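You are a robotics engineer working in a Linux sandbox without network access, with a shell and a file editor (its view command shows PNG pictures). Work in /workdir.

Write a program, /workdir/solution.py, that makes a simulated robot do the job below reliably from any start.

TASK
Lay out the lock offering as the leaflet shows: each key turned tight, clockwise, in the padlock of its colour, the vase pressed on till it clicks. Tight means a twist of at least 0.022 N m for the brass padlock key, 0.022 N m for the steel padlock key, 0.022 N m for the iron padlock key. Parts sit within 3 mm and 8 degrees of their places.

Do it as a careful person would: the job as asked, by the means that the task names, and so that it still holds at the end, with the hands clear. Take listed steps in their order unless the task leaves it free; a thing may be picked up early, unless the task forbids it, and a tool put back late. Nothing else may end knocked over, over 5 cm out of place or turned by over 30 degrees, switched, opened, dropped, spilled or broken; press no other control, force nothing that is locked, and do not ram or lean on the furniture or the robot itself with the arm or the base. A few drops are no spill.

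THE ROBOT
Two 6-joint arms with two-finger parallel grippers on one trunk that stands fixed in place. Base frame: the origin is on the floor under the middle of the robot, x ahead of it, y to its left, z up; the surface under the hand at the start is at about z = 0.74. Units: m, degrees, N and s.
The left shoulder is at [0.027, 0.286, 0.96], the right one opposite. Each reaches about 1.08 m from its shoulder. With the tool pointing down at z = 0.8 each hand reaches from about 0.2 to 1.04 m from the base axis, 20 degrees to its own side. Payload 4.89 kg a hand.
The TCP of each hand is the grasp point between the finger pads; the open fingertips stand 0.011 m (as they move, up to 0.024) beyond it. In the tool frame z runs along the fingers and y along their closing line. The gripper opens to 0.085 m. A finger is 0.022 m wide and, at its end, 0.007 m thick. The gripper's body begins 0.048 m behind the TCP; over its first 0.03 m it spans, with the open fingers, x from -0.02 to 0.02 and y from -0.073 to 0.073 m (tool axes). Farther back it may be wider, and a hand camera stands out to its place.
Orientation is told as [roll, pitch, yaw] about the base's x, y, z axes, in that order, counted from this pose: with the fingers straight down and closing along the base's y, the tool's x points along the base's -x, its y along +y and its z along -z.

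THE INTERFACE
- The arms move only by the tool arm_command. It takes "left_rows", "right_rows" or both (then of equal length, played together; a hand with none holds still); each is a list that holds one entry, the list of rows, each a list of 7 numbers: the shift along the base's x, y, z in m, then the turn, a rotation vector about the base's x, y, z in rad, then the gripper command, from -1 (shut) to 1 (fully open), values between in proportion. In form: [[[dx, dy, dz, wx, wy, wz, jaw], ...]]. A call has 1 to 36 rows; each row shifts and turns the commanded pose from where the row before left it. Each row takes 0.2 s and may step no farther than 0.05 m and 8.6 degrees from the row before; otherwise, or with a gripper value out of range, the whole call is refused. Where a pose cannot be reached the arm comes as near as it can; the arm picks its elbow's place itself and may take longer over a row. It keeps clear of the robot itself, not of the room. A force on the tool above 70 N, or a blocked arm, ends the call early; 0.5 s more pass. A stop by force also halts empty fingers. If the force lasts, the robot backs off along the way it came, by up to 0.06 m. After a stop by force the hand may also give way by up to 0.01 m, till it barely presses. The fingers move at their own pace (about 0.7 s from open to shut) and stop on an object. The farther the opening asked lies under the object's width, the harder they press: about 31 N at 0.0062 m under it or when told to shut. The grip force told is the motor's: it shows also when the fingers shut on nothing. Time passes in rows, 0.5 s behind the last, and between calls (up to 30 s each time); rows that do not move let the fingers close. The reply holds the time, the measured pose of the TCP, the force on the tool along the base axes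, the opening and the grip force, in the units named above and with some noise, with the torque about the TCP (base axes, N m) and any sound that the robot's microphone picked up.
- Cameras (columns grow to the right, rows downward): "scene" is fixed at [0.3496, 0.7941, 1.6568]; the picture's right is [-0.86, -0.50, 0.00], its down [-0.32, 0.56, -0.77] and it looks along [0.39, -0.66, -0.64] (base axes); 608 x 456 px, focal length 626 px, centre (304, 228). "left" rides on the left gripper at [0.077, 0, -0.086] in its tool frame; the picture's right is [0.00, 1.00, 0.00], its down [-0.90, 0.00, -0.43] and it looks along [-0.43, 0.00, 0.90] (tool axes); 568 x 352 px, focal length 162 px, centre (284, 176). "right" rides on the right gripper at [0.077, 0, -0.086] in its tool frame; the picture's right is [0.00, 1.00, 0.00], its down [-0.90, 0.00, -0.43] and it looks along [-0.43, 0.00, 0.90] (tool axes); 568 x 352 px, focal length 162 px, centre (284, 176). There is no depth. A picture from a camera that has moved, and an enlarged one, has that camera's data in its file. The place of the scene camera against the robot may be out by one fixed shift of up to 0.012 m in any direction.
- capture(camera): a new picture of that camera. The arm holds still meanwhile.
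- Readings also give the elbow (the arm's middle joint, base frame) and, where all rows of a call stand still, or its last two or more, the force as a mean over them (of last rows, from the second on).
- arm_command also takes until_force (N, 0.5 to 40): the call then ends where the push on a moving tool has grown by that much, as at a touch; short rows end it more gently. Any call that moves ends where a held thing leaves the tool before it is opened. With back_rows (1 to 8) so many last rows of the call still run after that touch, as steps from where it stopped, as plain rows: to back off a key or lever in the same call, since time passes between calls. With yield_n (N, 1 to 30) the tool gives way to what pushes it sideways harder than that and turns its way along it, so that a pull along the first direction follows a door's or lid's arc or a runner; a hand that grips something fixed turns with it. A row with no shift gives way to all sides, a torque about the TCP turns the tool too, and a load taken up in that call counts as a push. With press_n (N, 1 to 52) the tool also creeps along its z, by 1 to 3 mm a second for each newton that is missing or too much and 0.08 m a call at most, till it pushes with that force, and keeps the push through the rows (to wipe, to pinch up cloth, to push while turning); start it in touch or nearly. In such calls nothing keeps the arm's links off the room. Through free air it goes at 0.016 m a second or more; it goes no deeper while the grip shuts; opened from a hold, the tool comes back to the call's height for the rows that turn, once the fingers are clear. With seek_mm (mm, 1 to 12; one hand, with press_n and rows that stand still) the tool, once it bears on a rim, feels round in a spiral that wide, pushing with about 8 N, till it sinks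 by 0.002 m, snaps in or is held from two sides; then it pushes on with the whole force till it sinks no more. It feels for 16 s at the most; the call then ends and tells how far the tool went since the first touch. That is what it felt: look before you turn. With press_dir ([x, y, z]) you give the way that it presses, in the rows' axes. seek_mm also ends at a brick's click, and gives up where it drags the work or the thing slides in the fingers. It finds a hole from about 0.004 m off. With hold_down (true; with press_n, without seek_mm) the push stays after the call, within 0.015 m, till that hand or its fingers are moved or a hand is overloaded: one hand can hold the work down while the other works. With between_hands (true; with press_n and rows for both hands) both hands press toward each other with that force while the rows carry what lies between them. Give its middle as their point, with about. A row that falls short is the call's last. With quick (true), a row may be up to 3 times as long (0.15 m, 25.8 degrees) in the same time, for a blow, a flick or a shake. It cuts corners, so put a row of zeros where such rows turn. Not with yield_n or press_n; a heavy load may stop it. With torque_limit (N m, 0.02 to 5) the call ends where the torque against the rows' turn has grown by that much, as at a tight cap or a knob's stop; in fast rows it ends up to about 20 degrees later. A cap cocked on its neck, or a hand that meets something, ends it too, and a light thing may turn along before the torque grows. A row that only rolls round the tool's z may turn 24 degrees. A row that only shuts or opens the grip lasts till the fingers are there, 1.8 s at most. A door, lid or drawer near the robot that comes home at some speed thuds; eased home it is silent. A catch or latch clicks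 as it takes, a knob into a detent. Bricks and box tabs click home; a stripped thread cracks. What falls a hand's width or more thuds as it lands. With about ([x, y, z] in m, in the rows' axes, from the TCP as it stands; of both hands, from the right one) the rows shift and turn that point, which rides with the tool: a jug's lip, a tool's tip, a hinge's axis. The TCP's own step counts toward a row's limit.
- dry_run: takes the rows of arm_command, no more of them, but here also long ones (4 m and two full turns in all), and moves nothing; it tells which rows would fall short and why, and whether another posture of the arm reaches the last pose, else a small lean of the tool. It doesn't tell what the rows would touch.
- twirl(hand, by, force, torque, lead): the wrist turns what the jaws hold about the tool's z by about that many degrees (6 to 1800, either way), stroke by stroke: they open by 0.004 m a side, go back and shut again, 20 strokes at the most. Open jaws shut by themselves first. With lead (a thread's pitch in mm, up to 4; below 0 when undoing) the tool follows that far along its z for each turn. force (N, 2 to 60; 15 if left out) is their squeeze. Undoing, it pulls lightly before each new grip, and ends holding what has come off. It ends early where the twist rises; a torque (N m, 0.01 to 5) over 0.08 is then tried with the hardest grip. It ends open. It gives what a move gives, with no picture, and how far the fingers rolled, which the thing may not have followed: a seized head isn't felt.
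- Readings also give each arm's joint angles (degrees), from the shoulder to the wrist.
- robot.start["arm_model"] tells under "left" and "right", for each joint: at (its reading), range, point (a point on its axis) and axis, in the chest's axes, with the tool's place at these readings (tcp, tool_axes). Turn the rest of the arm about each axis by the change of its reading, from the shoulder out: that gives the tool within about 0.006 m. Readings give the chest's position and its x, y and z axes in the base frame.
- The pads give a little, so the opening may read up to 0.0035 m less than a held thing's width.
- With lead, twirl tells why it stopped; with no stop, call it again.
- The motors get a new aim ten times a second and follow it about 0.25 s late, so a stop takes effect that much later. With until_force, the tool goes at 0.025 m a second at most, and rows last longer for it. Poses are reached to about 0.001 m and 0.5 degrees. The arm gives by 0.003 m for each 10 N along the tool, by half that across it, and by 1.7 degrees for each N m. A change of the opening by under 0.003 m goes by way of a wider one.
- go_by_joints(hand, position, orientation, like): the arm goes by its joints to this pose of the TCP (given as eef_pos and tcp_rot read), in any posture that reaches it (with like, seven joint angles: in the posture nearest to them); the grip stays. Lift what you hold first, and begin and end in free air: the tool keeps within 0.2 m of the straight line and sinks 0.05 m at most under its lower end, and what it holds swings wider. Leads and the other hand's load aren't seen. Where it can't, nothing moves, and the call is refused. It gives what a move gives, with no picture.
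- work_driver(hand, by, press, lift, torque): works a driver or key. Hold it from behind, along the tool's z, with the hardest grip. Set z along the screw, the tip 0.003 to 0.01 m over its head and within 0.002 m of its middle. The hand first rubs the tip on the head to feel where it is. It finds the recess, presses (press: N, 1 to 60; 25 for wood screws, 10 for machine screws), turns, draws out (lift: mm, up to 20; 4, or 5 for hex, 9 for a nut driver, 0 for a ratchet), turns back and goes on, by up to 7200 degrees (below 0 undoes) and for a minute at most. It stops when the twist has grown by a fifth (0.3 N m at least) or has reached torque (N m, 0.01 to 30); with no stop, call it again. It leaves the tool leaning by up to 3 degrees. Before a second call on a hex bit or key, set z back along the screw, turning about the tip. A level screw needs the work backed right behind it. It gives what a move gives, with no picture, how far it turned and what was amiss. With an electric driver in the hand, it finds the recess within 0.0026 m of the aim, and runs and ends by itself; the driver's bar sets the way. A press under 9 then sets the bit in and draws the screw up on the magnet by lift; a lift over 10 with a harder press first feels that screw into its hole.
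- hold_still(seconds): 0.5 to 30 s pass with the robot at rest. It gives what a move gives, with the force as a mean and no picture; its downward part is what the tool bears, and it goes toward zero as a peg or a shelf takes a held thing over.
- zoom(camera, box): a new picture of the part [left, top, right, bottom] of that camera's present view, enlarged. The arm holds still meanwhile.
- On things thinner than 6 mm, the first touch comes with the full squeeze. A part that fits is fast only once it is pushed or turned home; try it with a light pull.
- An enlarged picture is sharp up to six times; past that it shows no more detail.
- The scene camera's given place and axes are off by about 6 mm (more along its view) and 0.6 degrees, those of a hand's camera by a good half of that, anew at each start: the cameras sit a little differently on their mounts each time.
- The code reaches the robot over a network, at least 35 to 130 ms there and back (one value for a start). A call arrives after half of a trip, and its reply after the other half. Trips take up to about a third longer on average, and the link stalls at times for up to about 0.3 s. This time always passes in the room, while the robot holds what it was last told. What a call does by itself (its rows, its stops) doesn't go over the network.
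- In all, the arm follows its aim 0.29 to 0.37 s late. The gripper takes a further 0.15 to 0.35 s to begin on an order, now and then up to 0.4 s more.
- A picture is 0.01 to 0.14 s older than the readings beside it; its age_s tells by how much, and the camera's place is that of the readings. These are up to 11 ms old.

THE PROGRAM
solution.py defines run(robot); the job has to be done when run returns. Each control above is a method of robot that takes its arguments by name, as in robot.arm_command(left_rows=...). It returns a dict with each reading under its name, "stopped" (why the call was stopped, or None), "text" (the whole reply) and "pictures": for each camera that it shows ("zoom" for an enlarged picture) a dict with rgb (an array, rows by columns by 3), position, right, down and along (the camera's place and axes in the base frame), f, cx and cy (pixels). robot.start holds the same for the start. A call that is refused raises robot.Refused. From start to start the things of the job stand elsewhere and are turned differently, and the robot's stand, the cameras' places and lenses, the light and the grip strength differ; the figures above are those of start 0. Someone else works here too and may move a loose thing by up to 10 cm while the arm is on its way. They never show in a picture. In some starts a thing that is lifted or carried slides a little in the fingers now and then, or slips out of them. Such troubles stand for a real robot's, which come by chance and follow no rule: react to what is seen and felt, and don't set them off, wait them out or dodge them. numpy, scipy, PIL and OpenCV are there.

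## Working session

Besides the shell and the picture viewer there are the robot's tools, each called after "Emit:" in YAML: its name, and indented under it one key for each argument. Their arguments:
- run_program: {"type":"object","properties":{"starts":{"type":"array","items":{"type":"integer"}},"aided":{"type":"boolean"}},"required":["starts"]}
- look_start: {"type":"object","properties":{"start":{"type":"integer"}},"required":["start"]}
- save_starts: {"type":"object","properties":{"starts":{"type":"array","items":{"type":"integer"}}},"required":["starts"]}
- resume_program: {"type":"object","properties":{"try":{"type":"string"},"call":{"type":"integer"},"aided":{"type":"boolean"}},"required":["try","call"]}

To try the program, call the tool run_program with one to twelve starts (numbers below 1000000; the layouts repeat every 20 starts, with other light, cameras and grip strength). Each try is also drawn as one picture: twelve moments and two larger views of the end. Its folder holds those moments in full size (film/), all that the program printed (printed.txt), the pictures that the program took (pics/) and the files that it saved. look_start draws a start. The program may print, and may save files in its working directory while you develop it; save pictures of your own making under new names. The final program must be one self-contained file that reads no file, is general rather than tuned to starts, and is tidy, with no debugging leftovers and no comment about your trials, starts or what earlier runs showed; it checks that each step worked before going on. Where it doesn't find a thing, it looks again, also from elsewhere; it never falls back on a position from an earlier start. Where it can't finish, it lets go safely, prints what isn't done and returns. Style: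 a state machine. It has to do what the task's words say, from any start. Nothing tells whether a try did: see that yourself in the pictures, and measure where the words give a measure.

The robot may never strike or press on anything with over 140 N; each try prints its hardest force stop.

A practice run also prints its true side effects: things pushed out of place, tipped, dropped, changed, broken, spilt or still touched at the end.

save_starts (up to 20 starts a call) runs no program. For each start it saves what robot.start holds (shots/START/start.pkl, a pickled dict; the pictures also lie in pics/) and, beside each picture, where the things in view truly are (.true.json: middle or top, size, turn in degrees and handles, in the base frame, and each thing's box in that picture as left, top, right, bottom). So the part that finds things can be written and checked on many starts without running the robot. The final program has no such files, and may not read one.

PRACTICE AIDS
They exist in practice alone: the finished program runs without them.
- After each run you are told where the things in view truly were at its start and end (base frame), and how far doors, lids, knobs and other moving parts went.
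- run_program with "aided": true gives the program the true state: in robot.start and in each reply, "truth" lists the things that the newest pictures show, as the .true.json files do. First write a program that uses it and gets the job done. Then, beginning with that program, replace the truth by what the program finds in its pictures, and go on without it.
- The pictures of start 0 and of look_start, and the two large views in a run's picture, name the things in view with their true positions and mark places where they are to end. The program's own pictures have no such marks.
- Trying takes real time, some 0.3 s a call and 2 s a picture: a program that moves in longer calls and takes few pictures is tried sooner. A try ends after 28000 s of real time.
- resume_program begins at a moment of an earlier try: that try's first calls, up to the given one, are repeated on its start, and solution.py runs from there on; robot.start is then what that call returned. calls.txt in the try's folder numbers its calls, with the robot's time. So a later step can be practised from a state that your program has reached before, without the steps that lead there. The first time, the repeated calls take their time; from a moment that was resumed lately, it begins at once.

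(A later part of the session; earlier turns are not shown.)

```bash
cd /workdir; cat src/e_world.py src/f_plan.py
```

```text
# --------------------------------------------------------------------------- the scene

SEEN, SURE = 0.52, 0.72     # shares of a shape's edges that the pictures must bear out


@dataclass(eq=False)
class Part(Body):
    """A loose part: the shades seen on it and the colour they stand for, the body that it has
    been seated on, how far it has been turned there, and whether it is fast."""
    shades: list = field(default_factory=list)
    colour: str = ''
    base: Body = None
    turned: float = 0.0
    fast: bool = False

    @property
    def name(self):
        return f'{self.colour} {self.shape.name}'.strip()

    def note_colour(self, views, others):
        if self.shape.patch is None or (self.shape is CUP and tilt_of(self.pose) > 40):
            return
        points = carry(self.pose, self.shape.patch)
        for view in views:
            shown = points[view.shows(points, [self, *others])]
            if len(shown) >= 6:
                self.shades.append(np.median(view.colours(shown), axis=0))


class World:
    """What the robot knows of the table."""

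    def __init__(self):
        self.table = TABLE_LEVEL
        self.board = self.dish = self.leaflet = self.wall = None
        self.parts = []

    def bodies(self, *but):
        fixed = [body for body in (self.board, self.dish, self.leaflet, self.wall) if body]
        return [body for body in fixed + self.parts if body not in but]

    def all_of(self, shape):
        return [part for part in self.parts if part.shape is shape]

    def find(self, shape, colour=''):
        return next((part for part in self.all_of(shape) if part.colour == colour), None)

    def riders(self, body):
        """The parts seated on a body, and those seated on them."""
        seated = [part for part in self.parts if part.base is body]
        return seated + [rider for part in seated for rider in self.riders(part)]

    def move(self, body, pose):
        for rider in self.riders(body):
            rider.pose = pose @ inverse(body.pose) @ rider.pose
        body.pose = pose

    def name_colours(self, shape, colours):
        """Share out the colours that no seated part has, by the shades seen."""
        parts = [part for part in self.all_of(shape) if not part.base]
        free = [c for c in colours if not any(p.base and p.colour == c for p in self.all_of(shape))]
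        costs = [[np.median([colour_cost(colour, shade) for shade in part.shades] or [0])
                  for colour in free] for part in parts]
        for row, column in zip(*linear_sum_assignment(np.reshape(costs, (len(parts), len(free))))):
            parts[row].colour = free[column]

    def board_inset(self, point):
        """How far inside the board's edge a point lies."""
        return np.min(BOARD_HALF - np.abs(carry(inverse(self.board.pose), point)[..., :2]), axis=-1)

    def dish_distance(self, point):
        return np.linalg.norm((point - self.dish.pose[:3, 3])[..., :2], axis=-1)

    def ground(self, points):
        """The height of the dish, the board or the table under points."""
        radius = self.dish_distance(points)
        in_dish = self.dish.pose[2, 3] + DISH_FLOOR + (radius - DISH_FLOOR_RADIUS).clip(0)
        return np.where(radius < DISH_RADIUS - 4, in_dish,
                        self.table + BOARD_HEIGHT * (self.board_inset(points) > 0))

    def gap_under(self, body):
        skin = body.skin
        return np.min(skin[:, 2] - self.ground(skin))

    def on_table(self, point):
        return np.all(np.abs(carry(inverse(self.board.pose), point)[..., :2]) < (365, 560), axis=-1)


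def blue_patch(view, level):
    """Points round the largest patch of blue felt in a view."""
    red, green, blue = np.moveaxis(cv2.GaussianBlur(view.rgb, (0, 0), 1.0), -1, 0)
    mask = ((blue > 1.25 * red + 6) & (blue > 1.08 * green)).astype(np.uint8)
    outlines, _ = cv2.findContours(cv2.morphologyEx(mask, cv2.MORPH_OPEN, np.ones((3, 3))),
                                   cv2.RETR_EXTERNAL, cv2.CHAIN_APPROX_NONE)
    patches = [view.on_level(outline[:, 0], level)[:, :2].astype(np.float32) for outline in outlines]
    patches = [patch for patch in patches if np.ptp(patch, axis=0).max() < 700 and patch[:, 0].min() > 250]
    return max(patches, key=cv2.contourArea, default=np.zeros((0, 2), np.float32))


def find_board(views, table):
    points = np.vstack([blue_patch(view, table + BOARD_HEIGHT) for view in views])
    if len(points) < 50:
        return None
    middle, sides, angle = cv2.minAreaRect(points)
    angle += 90 * (sides[0] > sides[1])
    guesses = [Body(BOARD, shift(*middle, table) @ turn(Z, angle + flip)) for flip in (0, 180)]
    board, score = best_fit(guesses, views, LEVEL, tolerances=(10, 6, 3, 2, 1))
    return board if score > 0.33 else None


def find_leaflet(views, board):
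    """The place where paper lies within the leaflet's lower edges and the table beyond them."""
    across, up = np.linspace(-195, 195, 9), np.linspace(10, 70, 3)
    sheet = LEAFLET.solids[0].frame
    inner = carry(sheet, [(0, y, 7) for y in across] + [(0, s * 202, z) for s in (-1, 1) for z in up])
    outer = np.array([(-9, y, 0) for y in across] + [(0, s * 222, 0) for s in (-1, 1) for _ in up], float)
    poses = np.array([shift(x, y) @ board.pose @ turn(Z, angle - 180 * round(yaw_of(board.pose) / 180))
                      for x in range(100, 300, 7) for y in range(-200, 201, 10)
                      for angle in range(-9, 10, 3)])
    scores = np.zeros(len(poses))
    for view in views:
        paper = (view.rgb.min(axis=-1) / (view.rgb.max(axis=-1) + 15)).astype(np.float32)
        paper[view.cover([(view.tool, solid) for solid in view.screens[0].shape.solids], 2)] = np.nan
        paper[[0, -1]], paper[:, [0, -1]] = np.nan, np.nan
        a, b = (sample(paper, view.project(np.einsum('nij,mj->nmi', poses[:, :3, :3], points)
                                           + poses[:, None, :3, 3])) for points in (inner, outer))
        scores += np.nansum(a - b, axis=1)
    return fit(Body(LEAFLET, poses[np.argmax(scores)]), views, LEVEL, tolerances=(6, 3, 2))


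def dish_turn(dish, view, others=()):
    """Of the dish's three like turns, the one in which its discs have their colours."""
    def agreement(pose):
        points = np.array([(pose @ seat_frame(colour))[:3, 3] for colour in SEATS])
        shown = view.shows(points, others)
        return -sum(colour_cost(colour, shade)
                    for colour, shade, seen in zip(SEATS, view.colours(points), shown) if seen)
    return Body(DISH, max((dish.pose @ turn(Z, third) for third in (0, 120, 240)), key=agreement))


def find_dish(view, near, reach):
    rough = scan(view, [Body(DISH, shift(*near) @ turn(Z, angle)) for angle in range(0, 120, 15)],
                 reach, 3.0)[0]
    rough = scan(view, [Body(DISH, rough.pose @ turn(Z, angle)) for angle in range(0, 120, 4)], 15, 1.5)
    dish, score = best_fit(rough[:3], [view], (30, 30, 5, 0.1, 0.1, 30), tolerances=COARSE)
    return dish_turn(dish, view), score


def colour_cost(colour, shade):
    """How badly a seen colour goes with a name."""
    red, green, blue = np.asarray(shade, float) + 4
    if colour in FILLS:
        return abs(green / red - {'kumkum': 0.28, 'turmeric': 0.58, 'rice': 0.79}[colour]) / 0.14
    yellow = (green - blue) / (green + blue)
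    if colour == 'brass':
        return max(0.0, 0.42 - yellow) / 0.12
    light = np.log(green / 100)
    return max(0.0, yellow - 0.12) / 0.12 + max(0.0, 0.4 + (light if colour == 'iron' else -light)) / 0.3


@lru_cache(maxsize=None)
def resting_turns(shape, tilt, count):
    """A shape resting on a level at a tilt, in so many headings, its middle over the origin."""
    pose = turn(X, tilt)
    pose = shift(*-carry(pose, shape.middle)[:2], -carry(pose, shape.skin)[:, 2].min()) @ pose
    return [turn(Z, heading) @ pose for heading in np.arange(count) * 360 / count]


def grounded(world, body, view):
    """The body slid along its line of sight till it rests on what is under it."""
    sight = body.middle - view.eye
    for _ in range(2):
        body = Body(body.shape, shift(*sight * -world.gap_under(body) / sight[2]) @ body.pose)
    return body


def settled(world, body, views, others):
    """The body standing upright on its level, if the views agree with that as well.
    Otherwise a round one is turned about its axis till its x is level."""
    middle, ground = body.middle, world.ground(body.middle)
    if tilt_of(body.pose) < 14 and abs(body.pose[2, 3] - ground) < 3:
        upright = turn(Z, yaw_of(body.pose))
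        upright = shift(*(middle - carry(upright, body.shape.middle))[:2], ground) @ upright
        upright = fit(Body(body.shape, upright), views, STANDING, others)
        if support(upright, views, others, 0.6) > support(body, views, others, 0.6) - 0.15:
            return upright
    if body.shape.symmetry > 2:
        spin = np.degrees(np.arctan2(-body.pose[2, 0], body.pose[2, 1]))
        return Body(body.shape, body.pose @ turn(Z, spin))
    return body


def whole_padlock(body, views, others):
    """The padlock from its round body: which way its shackle lies, and which face has the keyhole."""
    flip = turn_about((0, 0, PADLOCK_HEIGHT / 2), X, 180)
    facing = np.mean([view.eye - body.middle for view in views], axis=0) @ body.pose[:3, 2] > 0
    guesses = [Body(PADLOCK, body.pose @ (IDENTITY if facing else flip) @ turn(Z, angle))
               for angle in range(0, 360, 8)]
    guesses.sort(key=lambda guess: -support(guess, views, others, 0.8))
    padlock, _ = best_fit(guesses[:2], views, RESTING, others)
    if support(Body(KEYHOLE, padlock.pose), views, others, 0.5) < 0.35:
        return fit(Body(PADLOCK, padlock.pose @ flip), views, RESTING, others)
    return padlock


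def plausible(world, body, views, others):
    """Whether the body rests on something, lies in nothing else, and is pink only if a rose."""
    if abs(world.gap_under(body)) > 12 or min(other.distance(body.middle[None])[0] for other in others) < 1:
        return False
    solid = max(body.shape.solids, key=lambda solid: np.prod(solid.high - solid.low))
    pink = np.hstack([view.picture(rose_tints)[view.cover([(body.pose, solid)], 0), 0] > 30 for view in views])
    return len(pink) > 0 and (pink.mean() > 0.5) == (body.shape is ROSE)


def recognise(world, views, point, shapes, reach=25, but=()):
    """The body, among the shapes, that best explains the views near a point, and its support."""
    others = world.bodies(*but)
    place = shift(*point[:2], world.ground(point))
    found = [(None, 0.0)]
    for shape in shapes:
        rough = PADLOCK_BODY if shape is PADLOCK else shape
        guesses = []
        for view, tilt in itertools.product(views, shape.rests):
            count = 1 if tilt % 180 == 0 else 8 if tilt < 30 else 24
            bodies = [Body(rough, place @ pose) for pose in resting_turns(rough, tilt, count)]
            guesses += [grounded(world, body, view) for body in scan(view, bodies, reach, 1.0, others)[:3]]
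        guesses.sort(key=lambda guess: -support(guess, views, others, 1.2))
        fits = [fit(guess, views, RESTING, others, (1.8, 1.0, 0.5, 0.3)) for guess in guesses[:5]]
        fits = [body for body in fits if plausible(world, body, views, others)]
        if fits:
            body = max(fits, key=lambda body: support(body, views, others))
            body = whole_padlock(body, views, others) if shape is PADLOCK else body
            found.append((body, support(body, views, others)))
            if found[-1][1] > SURE:
                break
    body, score = max(found, key=lambda entry: entry[1])
    return (settled(world, body, views, others), score) if score > SEEN else (None, score)


def spots(world, view, threshold=0.1):
    """Points on the table where the view shows round edges that no known thing explains."""
    felt = BOARD.solids[0]
    size = view.pixel_size(view.on_level(view.size / 2, world.table))
    known = [(body.pose, solid) for body in [*view.screens, *world.bodies()]
             for solid in body.shape.solids if solid is not felt]
    board = [(world.board.pose, felt)]
    hidden = view.cover(known, int(3 / size) + 2)
    hidden |= view.cover(board, 3) & cv2.dilate(1 - view.cover(board, 0).astype(np.uint8),
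                                                np.ones((3, 3)), iterations=int(6 / size) + 2).astype(bool)
    field = view.field()
    tensor = field[..., :3] / field[..., 3:] ** 2
    energy = tensor[..., :1] + tensor[..., 2:]
    tensor = tensor / (energy + 0.035 ** 2 * size) * ~hidden[..., None]
    uu, uv, vv = np.moveaxis(cv2.GaussianBlur(tensor, (0, 0), 13 / size), -1, 0)
    roundness = (uu + vv) / 2 - np.hypot((uu - vv) / 2, uv)
    window = np.ones((2 * int(18 / size) + 1,) * 2)
    rows, columns = np.nonzero((roundness >= cv2.dilate(roundness, window)) & (roundness > threshold))
    points = view.on_level(np.c_[columns, rows], world.table + 20)
    return [(score, point) for score, point in zip(roundness[rows, columns], points) if world.on_table(point)]


# --------------------------------------------------------------------------- planning

HOVER = 70.0        # the height over a place from which the hand goes straight down
LEAST_ROOM = 1.2    # the smallest gap that the hand leaves to anything
MOST_LEAN = 68.0


@dataclass(frozen=True)
class Hold:
    """A way to take a shape between the pads: the height of the gripped place on its axis, how far
    the fingertips reach beyond that, its width there, and the opening to come and go with."""
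    height: float
    depth: float
    width: float
    opening: float
    cost: float = 0.0
    aside: float = 0.0          # of the gripped place from the pads' middle line
    pitch: float = 0.0          # the tool's lean from the axis that shows the shape best
    spins: tuple = (0,)         # the closing directions that differ on the shape


ALL_ROUND = tuple(range(0, 360, 15))
KEY_BY_FACES = Hold(BOW_HEIGHT, 9, 4, 15, cost=1.0)
KEY_BY_RIM = Hold(BOW_HEIGHT, 7, 24.6, 31.5, pitch=15, spins=(90,))
HOLDS = {
    PADLOCK: [Hold(12, 5, 40, 49, spins=ALL_ROUND), Hold(14.5, 4, 40, 48, 0.8, spins=ALL_ROUND)],
    KEY: [KEY_BY_RIM, KEY_BY_FACES],
    CUP: [Hold(23, 12, 29.6, 38), Hold(23, 7, 29.6, 38, 0.4), Hold(23, 4, 29.6, 37, 1.0),
          Hold(23, 5, 29.6, 37, 1.5, 5), Hold(23, 5, 29.6, 37, 1.5, -5)],
    VASE: [Hold(23, 8, 21, 30), Hold(23, 4, 21, 30, 0.8),
           Hold(23, 4, 21, 30, 1.2, 5), Hold(23, 4, 21, 30, 1.2, -5)],
    ROSE: [Hold(43, 12, 35.6, 48, pitch=7.5), Hold(42, 6, 35.6, 47, 0.6, pitch=7.5),
           Hold(38, 4, 35.6, 47, 1.5)],
}


@dataclass
class Place:
    """Where a part may be put: a seat in the frame of a base, or on the table if there is none.
    Coming down, the part meets the base at entry above the seat."""
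    seat: np.ndarray
    base: Body = None
    entry: float = 0.0

    @property
    def pose(self):
        return self.base.pose @ self.seat if self.base else self.seat


@dataclass
class Plan:
    """An arm, a hold, the tool's pose in the part's frame, and where the part is to go."""
    cost: float
    side: str
    hold: Hold
    grasp: np.ndarray
    place: Place = None
    swing: float = 0.0


def room(world, points, radii, obstacles):
    """The least gap, up to 15, from each row of balls to the table and the obstacles."""
    radii = np.broadcast_to(radii, points.shape[:-1])
    gaps = points[..., 2] - world.table - radii
    rows, columns = np.indices(gaps.shape).reshape(2, -1)
    points, radii = points.reshape(-1, 3), radii.ravel()
    for body in obstacles:
        skin = body.skin
        near = np.arange(len(points))
        for axis in (2, 1, 0):
            low, high = skin[:, axis].min() - 15, skin[:, axis].max() + 15
            near = near[(points[near, axis] + radii[near] > low) & (points[near, axis] - radii[near] < high)]
        if len(near):
            at = rows[near], columns[near]
            gaps[at] = np.minimum(gaps[at], body.distance(points[near]) - radii[near])
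    return gaps.min(axis=-1).clip(None, 15)


def arm_balls(side, tools, opening, load=None):
    """The hand, the wrist and a body held in the tool frame, as balls for each tool pose."""
    balls = hand_balls(round(opening))
    if load:
        balls = np.vstack([balls, np.insert(load.skin[::3], 3, 1.0, axis=1)])
    points = np.einsum('nij,mj->nmi', tools[:, :3, :3], balls[:, :3]) + tools[:, None, :3, 3]
    return np.concatenate([points, posture(side, tools)[3]], axis=1), np.r_[balls[:, 3], 62, 62, 62]


def lowest(side, tools, opening, load=None):
    points, radii = arm_balls(side, tools, opening, load)
    return np.min(points[..., 2] - radii, axis=1)


@lru_cache(maxsize=None)
def grasps_of(shape, hold):
    """Tool poses in the shape's frame, in rows of those that are alike to it, and each row's cost."""
    kinds = list(itertools.product(np.arange(-180, 180, 7.5), hold.spins))
    reach = shift(hold.aside, 0, hold.depth - fingertip(hold.width))
    grasps = np.array([shift(z=hold.height) @ tool_turn(spin, pitch) @ reach for pitch, spin in kinds])
    costs = np.array([hold.cost + min(abs(pitch - hold.pitch), 20) / 15 for pitch, _ in kinds])
    return like_turns(shape) @ grasps[:, None], costs


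@lru_cache(maxsize=None)
def like_turns(shape):
    return np.array([turn(Z, 360 * k / shape.symmetry) for k in range(shape.symmetry)])


def grasp_costs(world, side, part, pose, grasps, hold):
    """What each grasp of the part at a pose costs; infinite if the hand cannot come and go so."""
    tools = pose @ grasps.reshape(-1, 4, 4)
    lean = angle_between(tools[:, :3, 2], -Z)
    spare = np.minimum(reserve(side, tools), reserve(side, shift(z=HOVER) @ tools))
    gaps = np.where((lean < MOST_LEAN) & (spare > 6), 15.0, -np.inf)
    others = world.bodies(part)
    stages = [(0, hold.width, others)] + [(lift, hold.opening, [*others, Body(part.shape, pose)])
                                          for lift in (0, 8, 20, 40, HOVER)]
    for lift, opening, obstacles in stages:
        clear = gaps > LEAST_ROOM
        if clear.any():
            balls = arm_balls(side, shift(z=lift) @ tools[clear], opening)
            gaps[clear] = np.minimum(gaps[clear], room(world, *balls, obstacles))
    costs = (lean / 30) ** 2 + ((30 - spare).clip(0) / 24) ** 2 + (3.2 - gaps).clip(0)
    return np.where(gaps > LEAST_ROOM, costs, np.inf).reshape(grasps.shape[:-2])


def cheapest(plans):
    return min((plan for plan in plans if np.isfinite(plan.cost)), key=lambda plan: plan.cost, default=None)


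def plan_transfer(world, part, places, sides=SIDES):
    """The best way to take the part from where it is to one of the places, or None."""
    plans = []
    for side, hold in itertools.product(sides, HOLDS[part.shape]):
        grasps, costs = grasps_of(part.shape, hold)
        taking = grasp_costs(world, side, part, part.pose, grasps, hold)
        usable = np.isfinite(taking.min(axis=1))
        grasps, costs, taking = grasps[usable], costs[usable], taking[usable]
        for place in places if usable.any() else ():
            leaving = grasp_costs(world, side, part, place.pose, grasps, hold)
            totals = costs + taking.min(axis=1) + leaving.min(axis=1)
            row = np.argmin(totals)
            plans.append(Plan(totals[row], side, hold, grasps[row, np.argmin(taking[row])], place))
    return cheapest(plans)


def plan_release(world, part, plan, grasp, places):
    """The best place, and the best of the like turns, to put down a part that is held by grasp."""
    grasps = like_turns(part.shape) @ grasp
    plans = []
    for place in places:
        costs = grasp_costs(world, plan.side, part, place.pose, grasps, plan.hold)
        costs += [np.linalg.norm(rotation_between(part.pose @ grasp, place.pose @ other)) / 300
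                  for other in grasps]
        plans.append(Plan(costs.min(), plan.side, plan.hold, grasps[np.argmin(costs)], place))
    return cheapest(plans)


def plan_stroke(world, key, wanted, active):
    """The grasp with which the key is best turned clockwise, by as much of wanted as can be."""
    plans = []
    for side, hold in itertools.product(SIDES, HOLDS[KEY]):
        grasps = grasps_of(KEY, hold)[0].reshape(-1, 4, 4)
        grasps = grasps[angle_between(grasps[:, :3, 2], -Z) < 40]
        worst = np.zeros(len(grasps))
        for swing in np.linspace(0, wanted, int(wanted / 9) + 2):
            worst = np.maximum(worst, grasp_costs(world, side, key, key.pose @ turn(Z, -swing), grasps, hold))
            grasps, worst = grasps[np.isfinite(worst)], worst[np.isfinite(worst)]
            if not len(grasps):
                break
            if swing == wanted or 20 < swing < wanted - 45:
                cost = worst.min() + 2.5 * (hold is KEY_BY_RIM) + 0.3 * (side != active)
                cost += (swing < wanted) * (1 + 3 * (1 - swing / wanted))
                plans.append(Plan(cost, side, hold, grasps[np.argmin(worst)], swing=swing))
    return cheapest(plans)


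def free_spots(world, part):
    """Level points with room all round that both arms reach well, best first and well apart."""
    x, y = np.meshgrid(np.arange(430, 800, 15.0), np.arange(-330, 331, 15.0))
    points = np.c_[x.ravel(), y.ravel(), np.zeros(x.size)]
    points[:, 2] = world.ground(points)
    points = points[(np.abs(world.board_inset(points)) > 50) & world.on_table(points)]
    free = np.min([np.linalg.norm(points[:, None, :2] - body.middle[:2], axis=-1)[:, 0] - 25
                   for body in world.parts if body is not part]
                  + [world.dish_distance(points) - DISH_RADIUS, world.leaflet.distance(points)]
                  + [solid.distance(carry(inverse(world.board.pose), points)) for solid in BOARD.solids[1:]],
                  axis=0)
    scores = free.clip(None, 110) - 0.15 * np.linalg.norm(points[:, :2] - (560, 0), axis=1)
    found = []
    for index in np.argsort(-scores):
        if free[index] > 45 and all(np.linalg.norm(points[index] - other) > 120 for other in found):
            found.append(points[index])
    return found[:3]


def rest_places(shape, spot, lying):
    """Ways to leave a shape at a spot on the table: upright, or lying on its side."""
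    tilt = min(shape.rests, key=lambda rest: abs(rest - 90)) if lying else 0
    count = 12 if lying or shape.symmetry < 24 else 1
    return [Place(shift(*spot) @ pose) for pose in resting_turns(shape, tilt, count)]


def free_slots(world, key):
    places = [Place(slot, world.board, 14) for slot in RACK_SLOTS]
    return [place for place in places
            if all(gap_between(place.pose, other.pose) > 20 for other in world.parts if other is not key)]


def plan_rest(world, part):
    """A move to a free spot that makes the part easier to place: stood up there if that can be
    done, else laid there so that it can be stood up next."""
    if part.shape is KEY:
        return plan_transfer(world, part, free_slots(world, part))
    spots = free_spots(world, part)
    for spot in spots:
        plan = plan_transfer(world, part, rest_places(part.shape, spot, False))
        if plan:
            return plan
    for spot in spots:
        upright, start = rest_places(part.shape, spot, False)[::3], part.pose
        handy = []
        for place in rest_places(part.shape, spot, True):
            part.pose = place.pose
            handy += [place] if plan_transfer(world, part, upright) else []
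        part.pose = start
        plan = plan_transfer(world, part, handy)
        if plan:
            return plan
    return None


def route(world, arm, target, opening, load=None, but=()):
    """Poses that take the hand to a target over and round everything, or None."""
    obstacles = world.bodies(*but)
    ends = np.array([arm.pose, target])
    needed = min(12, room(world, *arm_balls(arm.side, ends, opening, load), obstacles).min() - 2)
    floor = min(world.table + 58, lowest(arm.side, ends, opening, load).min() - 2)
    for height, back in itertools.product((0, 170, 230, 310), (0, 60, 160)):
        corners = [shift(-back, 0, max(0, world.table + height - end[2, 3])) @ end for end in ends]
        stops = [arm.pose, *corners, target]
        way = [pose for a, b in zip(stops, stops[1:]) if not np.allclose(a, b)
               for pose in [a, *straight_way(arm.side, a, b, 30 if load else 42)]][1:] or [target]
        poses = np.array(way)
        if (reserve(arm.side, poses).min() > min(0, reserve(arm.side, ends).min() - 1)
                and lowest(arm.side, poses, opening, load).min() > floor
                and room(world, *arm_balls(arm.side, poses, opening, load), obstacles).min() > needed):
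            return way
    return None


def viewpoints(world, side, point, distance, wish, earlier=(), but=()):
    """Tool poses from which the camera sees a point between the open fingers, best first: near the
    wished yaw (from the arm's heading) and lean, and from another side than the earlier views."""
    yaws, leans = (grid.ravel() for grid in np.meshgrid(np.arange(-165, 180, 15), np.arange(-30, 41, 10)))
    target = CAMERA_MOUNT[:3, 3] + distance * np.array([-0.342, 0, 0.94])
    poses = np.array([shift(*point) @ tool_turn(yaw, lean) @ shift(*-target) for yaw, lean in zip(yaws, leans)])
    usable = (reserve(side, poses) > 6) & (lowest(side, poses, FULL_OPENING) > world.table + 66)
    usable &= room(world, *arm_balls(side, poses, FULL_OPENING), world.bodies()) > 12
    eyes = (poses @ CAMERA_MOUNT)[:, :3, 3]
    heading = posture(side, shift(*point) @ DOWN)[2]
    costs = np.abs(wrap(yaws - heading - wish[0])) + 2.0 * np.abs(leans - wish[1])
    for view in earlier:
        costs += 6 * (34 - angle_between(eyes - point, view.eye - point)).clip(0)
    sight = point + unit(eyes - point)[:, None] * np.arange(24, 150, 6)[:, None]
    costs += 12 * (12 - room(world, sight, 0.0, world.bodies(*but))).clip(0)
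    return poses[usable][np.argsort(costs[usable])]
```

```bash
cd /workdir; sed -n 1,330p src/g_job.py
```

```text
# --------------------------------------------------------------------------- the job

STEPS = [(PADLOCK, METALS), (KEY, METALS), (CUP, FILLS), (VASE, ('',)), (ROSE, ('',))]
STILL_THERE = 0.36      # the share of its edges that shows a body where it was expected
MOST_SETBACKS, MOST_SEARCHES, MOST_STEPS = 6, 3, 400
KEY_TRAVEL, KEY_TWIST = 180.0, 0.08


class State(Enum):
    SURVEY = auto()
    CALIBRATE = auto()
    SEARCH = auto()
    CHOOSE = auto()
    PREPARE = auto()
    PICK = auto()
    BRING = auto()
    PUT = auto()
    VERIFY = auto()
    TIGHTEN = auto()
    STRAIGHTEN = auto()
    RECOVER = auto()
    REVIEW = auto()
    FINISH = auto()
    DONE = auto()


class Setback(Exception):
    """A step did not go as planned."""


def parking(side):
    return shift(450, SIDES[side] * 520, 1030) @ DOWN


class Job:
    """The state machine; each state is the method of its name and returns the next state."""

    def __init__(self, robot):
        self.robot, self.world = robot, World()
        self.arms = {side: Arm(robot, side) for side in SIDES}
        self.arm = self.arms['left']
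        self.part = self.plan = None
        self.grasp = None           # the tool's pose in the frame of the part that it holds
        self.wide_views, self.calibrated = [], False
        self.doubted = []           # bodies to look at again before going on
        self.setbacks, self.searches, self.reviews = Counter(), Counter(), 0

    def run(self):
        state = State.SURVEY
        for step in itertools.count():
            if step == MOST_STEPS:
                state = State.FINISH
            try:
                state = getattr(self, state.name.lower())()
            except (Setback, self.robot.Refused) as trouble:
                name = self.part.name if self.part else 'the search'
                print(f'{name}, {state.name.lower()}: {trouble}')
                self.setbacks[name] += 1
                hopeless = self.setbacks[name] > MOST_SETBACKS + 3
                state = State.DONE if state is State.FINISH else State.FINISH if hopeless else State.RECOVER
            if state is State.DONE:
                return self.report()

    def report(self):
        undone = [f'{colour} {shape.name}'.strip() for shape, colours in STEPS for colour in colours
                  if not self.is_done(self.world.find(shape, colour))]
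        print('Not done: ' + ', '.join(undone) if undone else 'The lock offering is laid out.')

    @staticmethod
    def is_done(part):
        return bool(part and part.base and (part.fast or part.shape not in (KEY, VASE)))

    # ----- moving

    @property
    def load(self):
        """The held part in the tool's frame."""
        return None if self.grasp is None else Body(self.part.shape, inverse(self.grasp))

    def use(self, side):
        """Make an arm the working one, with the other out of its way."""
        for other, arm in self.arms.items():
            if other != side and gap_between(arm.pose, parking(other)) > 20:
                self.arm = arm
                self.travel(parking(other))
        self.arm = self.arms[side]

    def follow(self, poses, **options):
        """Move the working arm; tells whether a stop that was asked for came."""
        stopped = self.arm.follow(poses, **options)
        if self.load:
            self.world.move(self.part, self.arm.pose @ self.load.pose)
            if self.arm.width < max(1.5, 0.7 * self.plan.hold.width):
                self.grasp = None
                raise Setback('it slipped out of the fingers')
        if stopped and not options:
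            raise Setback(f'the arm stopped ({stopped})')
        return bool(stopped)

    def move(self, pose, step=25.0, **options):
        return self.follow(straight_way(self.arm.side, self.arm.pose, pose, step), **options)

    def settle(self, pose):
        """Go to a pose nearby and trim what the move leaves over."""
        for _ in range(5):
            if (gap_between(self.arm.pose, pose) < 0.45
                    and np.linalg.norm(rotation_between(self.arm.pose, pose)) < 0.6):
                break
            self.move(pose, 12)

    def try_travel(self, target, opening=FULL_OPENING):
        """Go over everything to a target, if there is a way."""
        if not self.load:
            self.arm.opening = opening
        way = route(self.world, self.arm, target, self.arm.width if self.load else opening,
                    self.load, [self.part, *self.world.riders(self.part)] if self.load else [])
        if way:
            self.follow(way)
            if gap_between(self.arm.pose, target) > 12:
                raise Setback('the arm fell short')
        return bool(way)

    def travel(self, target, opening=FULL_OPENING):
        if not self.try_travel(target, opening):
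            raise Setback('there is no clear way')

    def rise(self):
        """Straight up, gently at first, till the hand and its load are over the loose parts."""
        start = self.arm.pose
        low = lowest(self.arm.side, start[None], self.arm.width, self.load)[0]
        height = self.world.ground(start[:3, 3]) + HOVER - low if self.world.dish else 0
        if height > 5:
            height = max(height, HOVER - 15)
            self.follow([shift(z=z) @ start for z in (2, 5, 10, 16, 24, 36, (36 + height) / 2, height)])

    def let_go(self):
        self.grasp = None
        self.arm.grip(max(self.plan.hold.opening, self.arm.width + 6))
        self.rise()

    # ----- looking

    def arm_for(self, point):
        """The working arm if it reaches a point with ease, else the nearer one."""
        distance = {side: np.linalg.norm((point - SHOULDER * [1, sign, 1])[:2]) for side, sign in SIDES.items()}
        return self.arm.side if distance[self.arm.side] < 860 else min(distance, key=distance.get)

    def inspect(self, point, span, but=(), wishes=((-45, 0, 185), (45, 10, 185)), side=None):
        """Close views of a point from several sides; a wish is a yaw, a lean and a distance."""
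        self.use(side or self.arm_for(point))
        views = []
        for *wish, distance in wishes:
            poses = (pose for farther in (0, 70, 160) for pose in viewpoints(
                self.world, self.arm.side, point, distance + farther, wish, views, but)[:4])
            if any(self.try_travel(pose) for pose in poses):
                views.append(self.arm.look(point, span))
        if not views:
            raise Setback('there is no place to look from')
        return views

    def track(self, body, views, spread=LEVEL, tolerances=COARSE):
        """Refit a body near its last pose; tells whether it is still there."""
        others = self.world.bodies(body)
        fitted = fit(body, views, spread, others, tolerances)
        there = support(fitted, views, others) > STILL_THERE
        if there:
            self.world.move(body, fitted.pose)
        return there

    def track_load(self, view):
        """Find how the part lies in the fingers now."""
        part, tool = self.part, view.tool
        options = dict(others=self.world.bodies(part), axes=tool[:3, :3])
        expected = Body(part.shape, self.arm.pose @ self.load.pose)
        body, score = best_fit([expected], [view], (1.0, 0.4, 1.0, 1.5, 4, 1.5), **options)
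        if score < 0.6:
            pinch = carry(tool, (0, 0, fingertip(self.arm.width) - self.plan.hold.depth))
            guesses = [Body(part.shape, shift(*x * tool[:3, 0] + z * tool[:3, 2])
                            @ turn_about(pinch, tool[:3, 1], angle) @ expected.pose)
                       for x, z, angle in itertools.product((-4, 0, 4), (-3, 0, 3, 6), (-24, -12, 0, 12, 24))]
            guesses.sort(key=lambda guess: -support(guess, [view], options['others'], 1.0))
            slid, slid_score = best_fit(guesses[:6], [view], (3, 0.5, 3, 2, 10, 2), tolerances=COARSE, **options)
            if slid_score > score + 0.06:
                body, score = slid, slid_score
        if score > 0.3:
            part.pose, self.grasp = body.pose, inverse(body.pose) @ self.arm.pose

    def look_wide(self, centre, offsets):
        """A wide view with each hand from each offset ahead of a centre."""
        views = []
        for side in sorted(SIDES, key=lambda side: side != self.arm.side):
            self.use(side)
            for ahead, aside, height in offsets:
                pose = shift(centre[0] + ahead, centre[1] + SIDES[side] * aside, TABLE_LEVEL + height) @ DOWN
                while reserve(side, pose) < 8 and pose[0, 3] > 400:
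                    pose = shift(-10) @ pose
                if self.try_travel(pose):
                    views.append(self.arm.capture())
        return views

    # ----- finding things

    def survey(self):
        """Find the board, the leaflet and the dish, and take wide views of the table."""
        world = self.world
        round_ = self.searches['table'] % 3
        self.searches['table'] += 1
        if not world.board:
            world.board = find_board(self.look_wide((610 + 90 * round_, 0), [(0, 200, 310)]), world.table)
        if not world.board:
            raise Setback('the board is not in sight')
        offsets = [[(-125, 230, 310), (140, 230, 310)], [(-220, 120, 230), (10, 330, 230), (200, 330, 290)],
                   [(-230, 330, 280), (-30, 100, 290), (190, 130, 320)]][round_]
        views = self.wide_views = self.look_wide(world.board.pose[:3, 3], offsets)
        world.board.pose = (find_board(views, world.table) or world.board).pose
        world.leaflet = find_leaflet(views, world.board)
        world.wall = Body(WALL, shift(world.board.pose[0, 3] + WALL_BEHIND_BOARD, 0, world.table))
        self.locate_dish()
        return State.SEARCH if self.calibrated else State.CALIBRATE

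    def locate_dish(self):
        world = self.world
        near = world.dish.pose[:3, 3] if world.dish else world.board.pose[:3, 3] + BOARD_HEIGHT * Z
        view = min(self.wide_views, key=lambda view: np.linalg.norm(view.project(near) - view.size * (0.5, 0.3)))
        dish, score = find_dish(view, near, 140)
        if score < 0.3:
            raise Setback('the dish is not in sight')
        if not world.dish:
            world.dish = dish
        elif world.riders(world.dish):
            world.move(world.dish, min((dish.pose @ turn(Z, third) for third in (0, 120, 240)),
                                       key=lambda pose: abs(wrap(yaw_of(pose) - yaw_of(world.dish.pose)))))
        else:
            world.dish.pose = dish.pose

    def calibrate(self):
        """Find how each camera sits on its hand, from views of the empty dish."""
        world = self.world
        wishes = [(0, -20, 330), (-100, 0, 200), (0, 20, 165), (100, 0, 200), (40, 20, 380)]
        for side in sorted(SIDES, key=lambda side: side != self.arm.side):
            views = self.inspect(world.dish.pose[:3, 3] + DISH_FLOOR * Z, 190, [world.dish], wishes, side)
            dish = world.dish
            for tolerances in ((5, 3.5, 2.5, 1.6), COARSE):
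                dish = fit(dish, views, (30, 30, 0.5, 0.05, 0.05, 30), (), tolerances, calibrate=True)
            if support(dish, views) < 0.45:
                self.arm.mount_error = IDENTITY
                raise Setback('the dish does not fit its pictures')
            dish = dish_turn(dish, views[0])
            world.dish.pose = shift(*dish.pose[:2, 3], world.table + BOARD_HEIGHT) @ turn(Z, yaw_of(dish.pose))
        world.board = fit(world.board, self.wide_views, LEVEL, world.bodies(world.board), (3, 2, 1))
        world.leaflet = fit(world.leaflet, self.wide_views, LEVEL, (), (3, 2))
        self.calibrated = True
        return State.SEARCH

    def missing(self):
        return [shape for shape, colours in STEPS if len(self.world.all_of(shape)) < len(colours)]

    def add(self, body, views):
        part = Part(body.shape, body.pose)
        part.note_colour(views, self.world.bodies())
        self.world.parts.append(part)

    def search_rack(self):
        world = self.world
        slots = [Body(KEY, world.board.pose @ slot) for slot in RACK_SLOTS]
        views = self.inspect(slots[1].middle, 140, [world.board])
        self.track(world.board, views)
        for slot in RACK_SLOTS:
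            key = Body(KEY, world.board.pose @ slot)
            if all(gap_between(key.pose, other.pose) > 20 for other in world.all_of(KEY)):
                key = fit(key, views, (8, 8, 0.3, 2, 2, 8), world.bodies(), COARSE)
                if support(key, views, world.bodies()) > 0.45:
                    self.add(key, views)

    def search(self):
        """Look closely at each spot that nothing known explains, till all parts are found."""
        world = self.world
        if KEY in self.missing():
            self.search_rack()
        tried = []
        while self.missing() and len(tried) < 24:
            candidates = [(score - np.linalg.norm(point - self.arm.pose[:3, 3]) / 3000, point)
                          for view in self.wide_views for score, point in spots(world, view)
                          if all(np.linalg.norm((point - other)[:2]) > 22 for other in tried)]
            if not candidates:
                break
            point = max(candidates, key=lambda candidate: candidate[0])[1]
            views = self.inspect(point, 125)
            body, _ = recognise(world, views, point, self.missing(), 32)
            tried.append(body.middle if body else point)
            if body:
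                self.add(body, views)
        return State.CHOOSE

    def verify(self):
        """Look for the part round its last place; if it is gone, search for its kind anew."""
        world, part = self.world, self.part
        point = np.r_[part.middle[:2], min(part.middle[2], world.ground(part.middle) + 35)]
        place = self.home(part)
        views = self.inspect(point, 150, [part, *world.riders(part)])
        if world.dish_distance(point) < DISH_FLOOR_RADIUS:
            if not self.track(world.dish, views):
                self.doubted.append(part)
                return State.SURVEY
            if place and place.base.shape is PADLOCK:
                self.track(place.base, views)
        body, score = best_fit([part], views, RESTING, world.bodies(part), tolerances=COARSE)
        if score < 0.6:
            other, other_score = recognise(world, views, point, [part.shape], 45, [part])
            body = other if other_score > score + 0.05 or score < 0.42 else body
        if not body:
            world.parts = [other for other in world.parts if other is not part
                           and (other.base or other.shape is not part.shape)]
            return State.SURVEY
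        part.pose = settled(world, body, views, world.bodies(part)).pose
        part.note_colour(views, world.bodies(part))
        return self.judge()

    # ----- deciding

    def home(self, part):
        """The part's place in the offering; None while what it goes on is not there."""
        world = self.world
        if part.shape is KEY:
            place = Place(shift(z=PADLOCK_HEIGHT - KEY_DEPTH), world.find(PADLOCK, part.colour), KEY_DEPTH)
        elif part.shape is ROSE:
            place = Place(shift(z=ROSE_SEAT), world.find(VASE), 23)
        elif part.shape is VASE:
            return Place(shift(z=VASE_SEAT), world.dish, 9.5)
        else:
```

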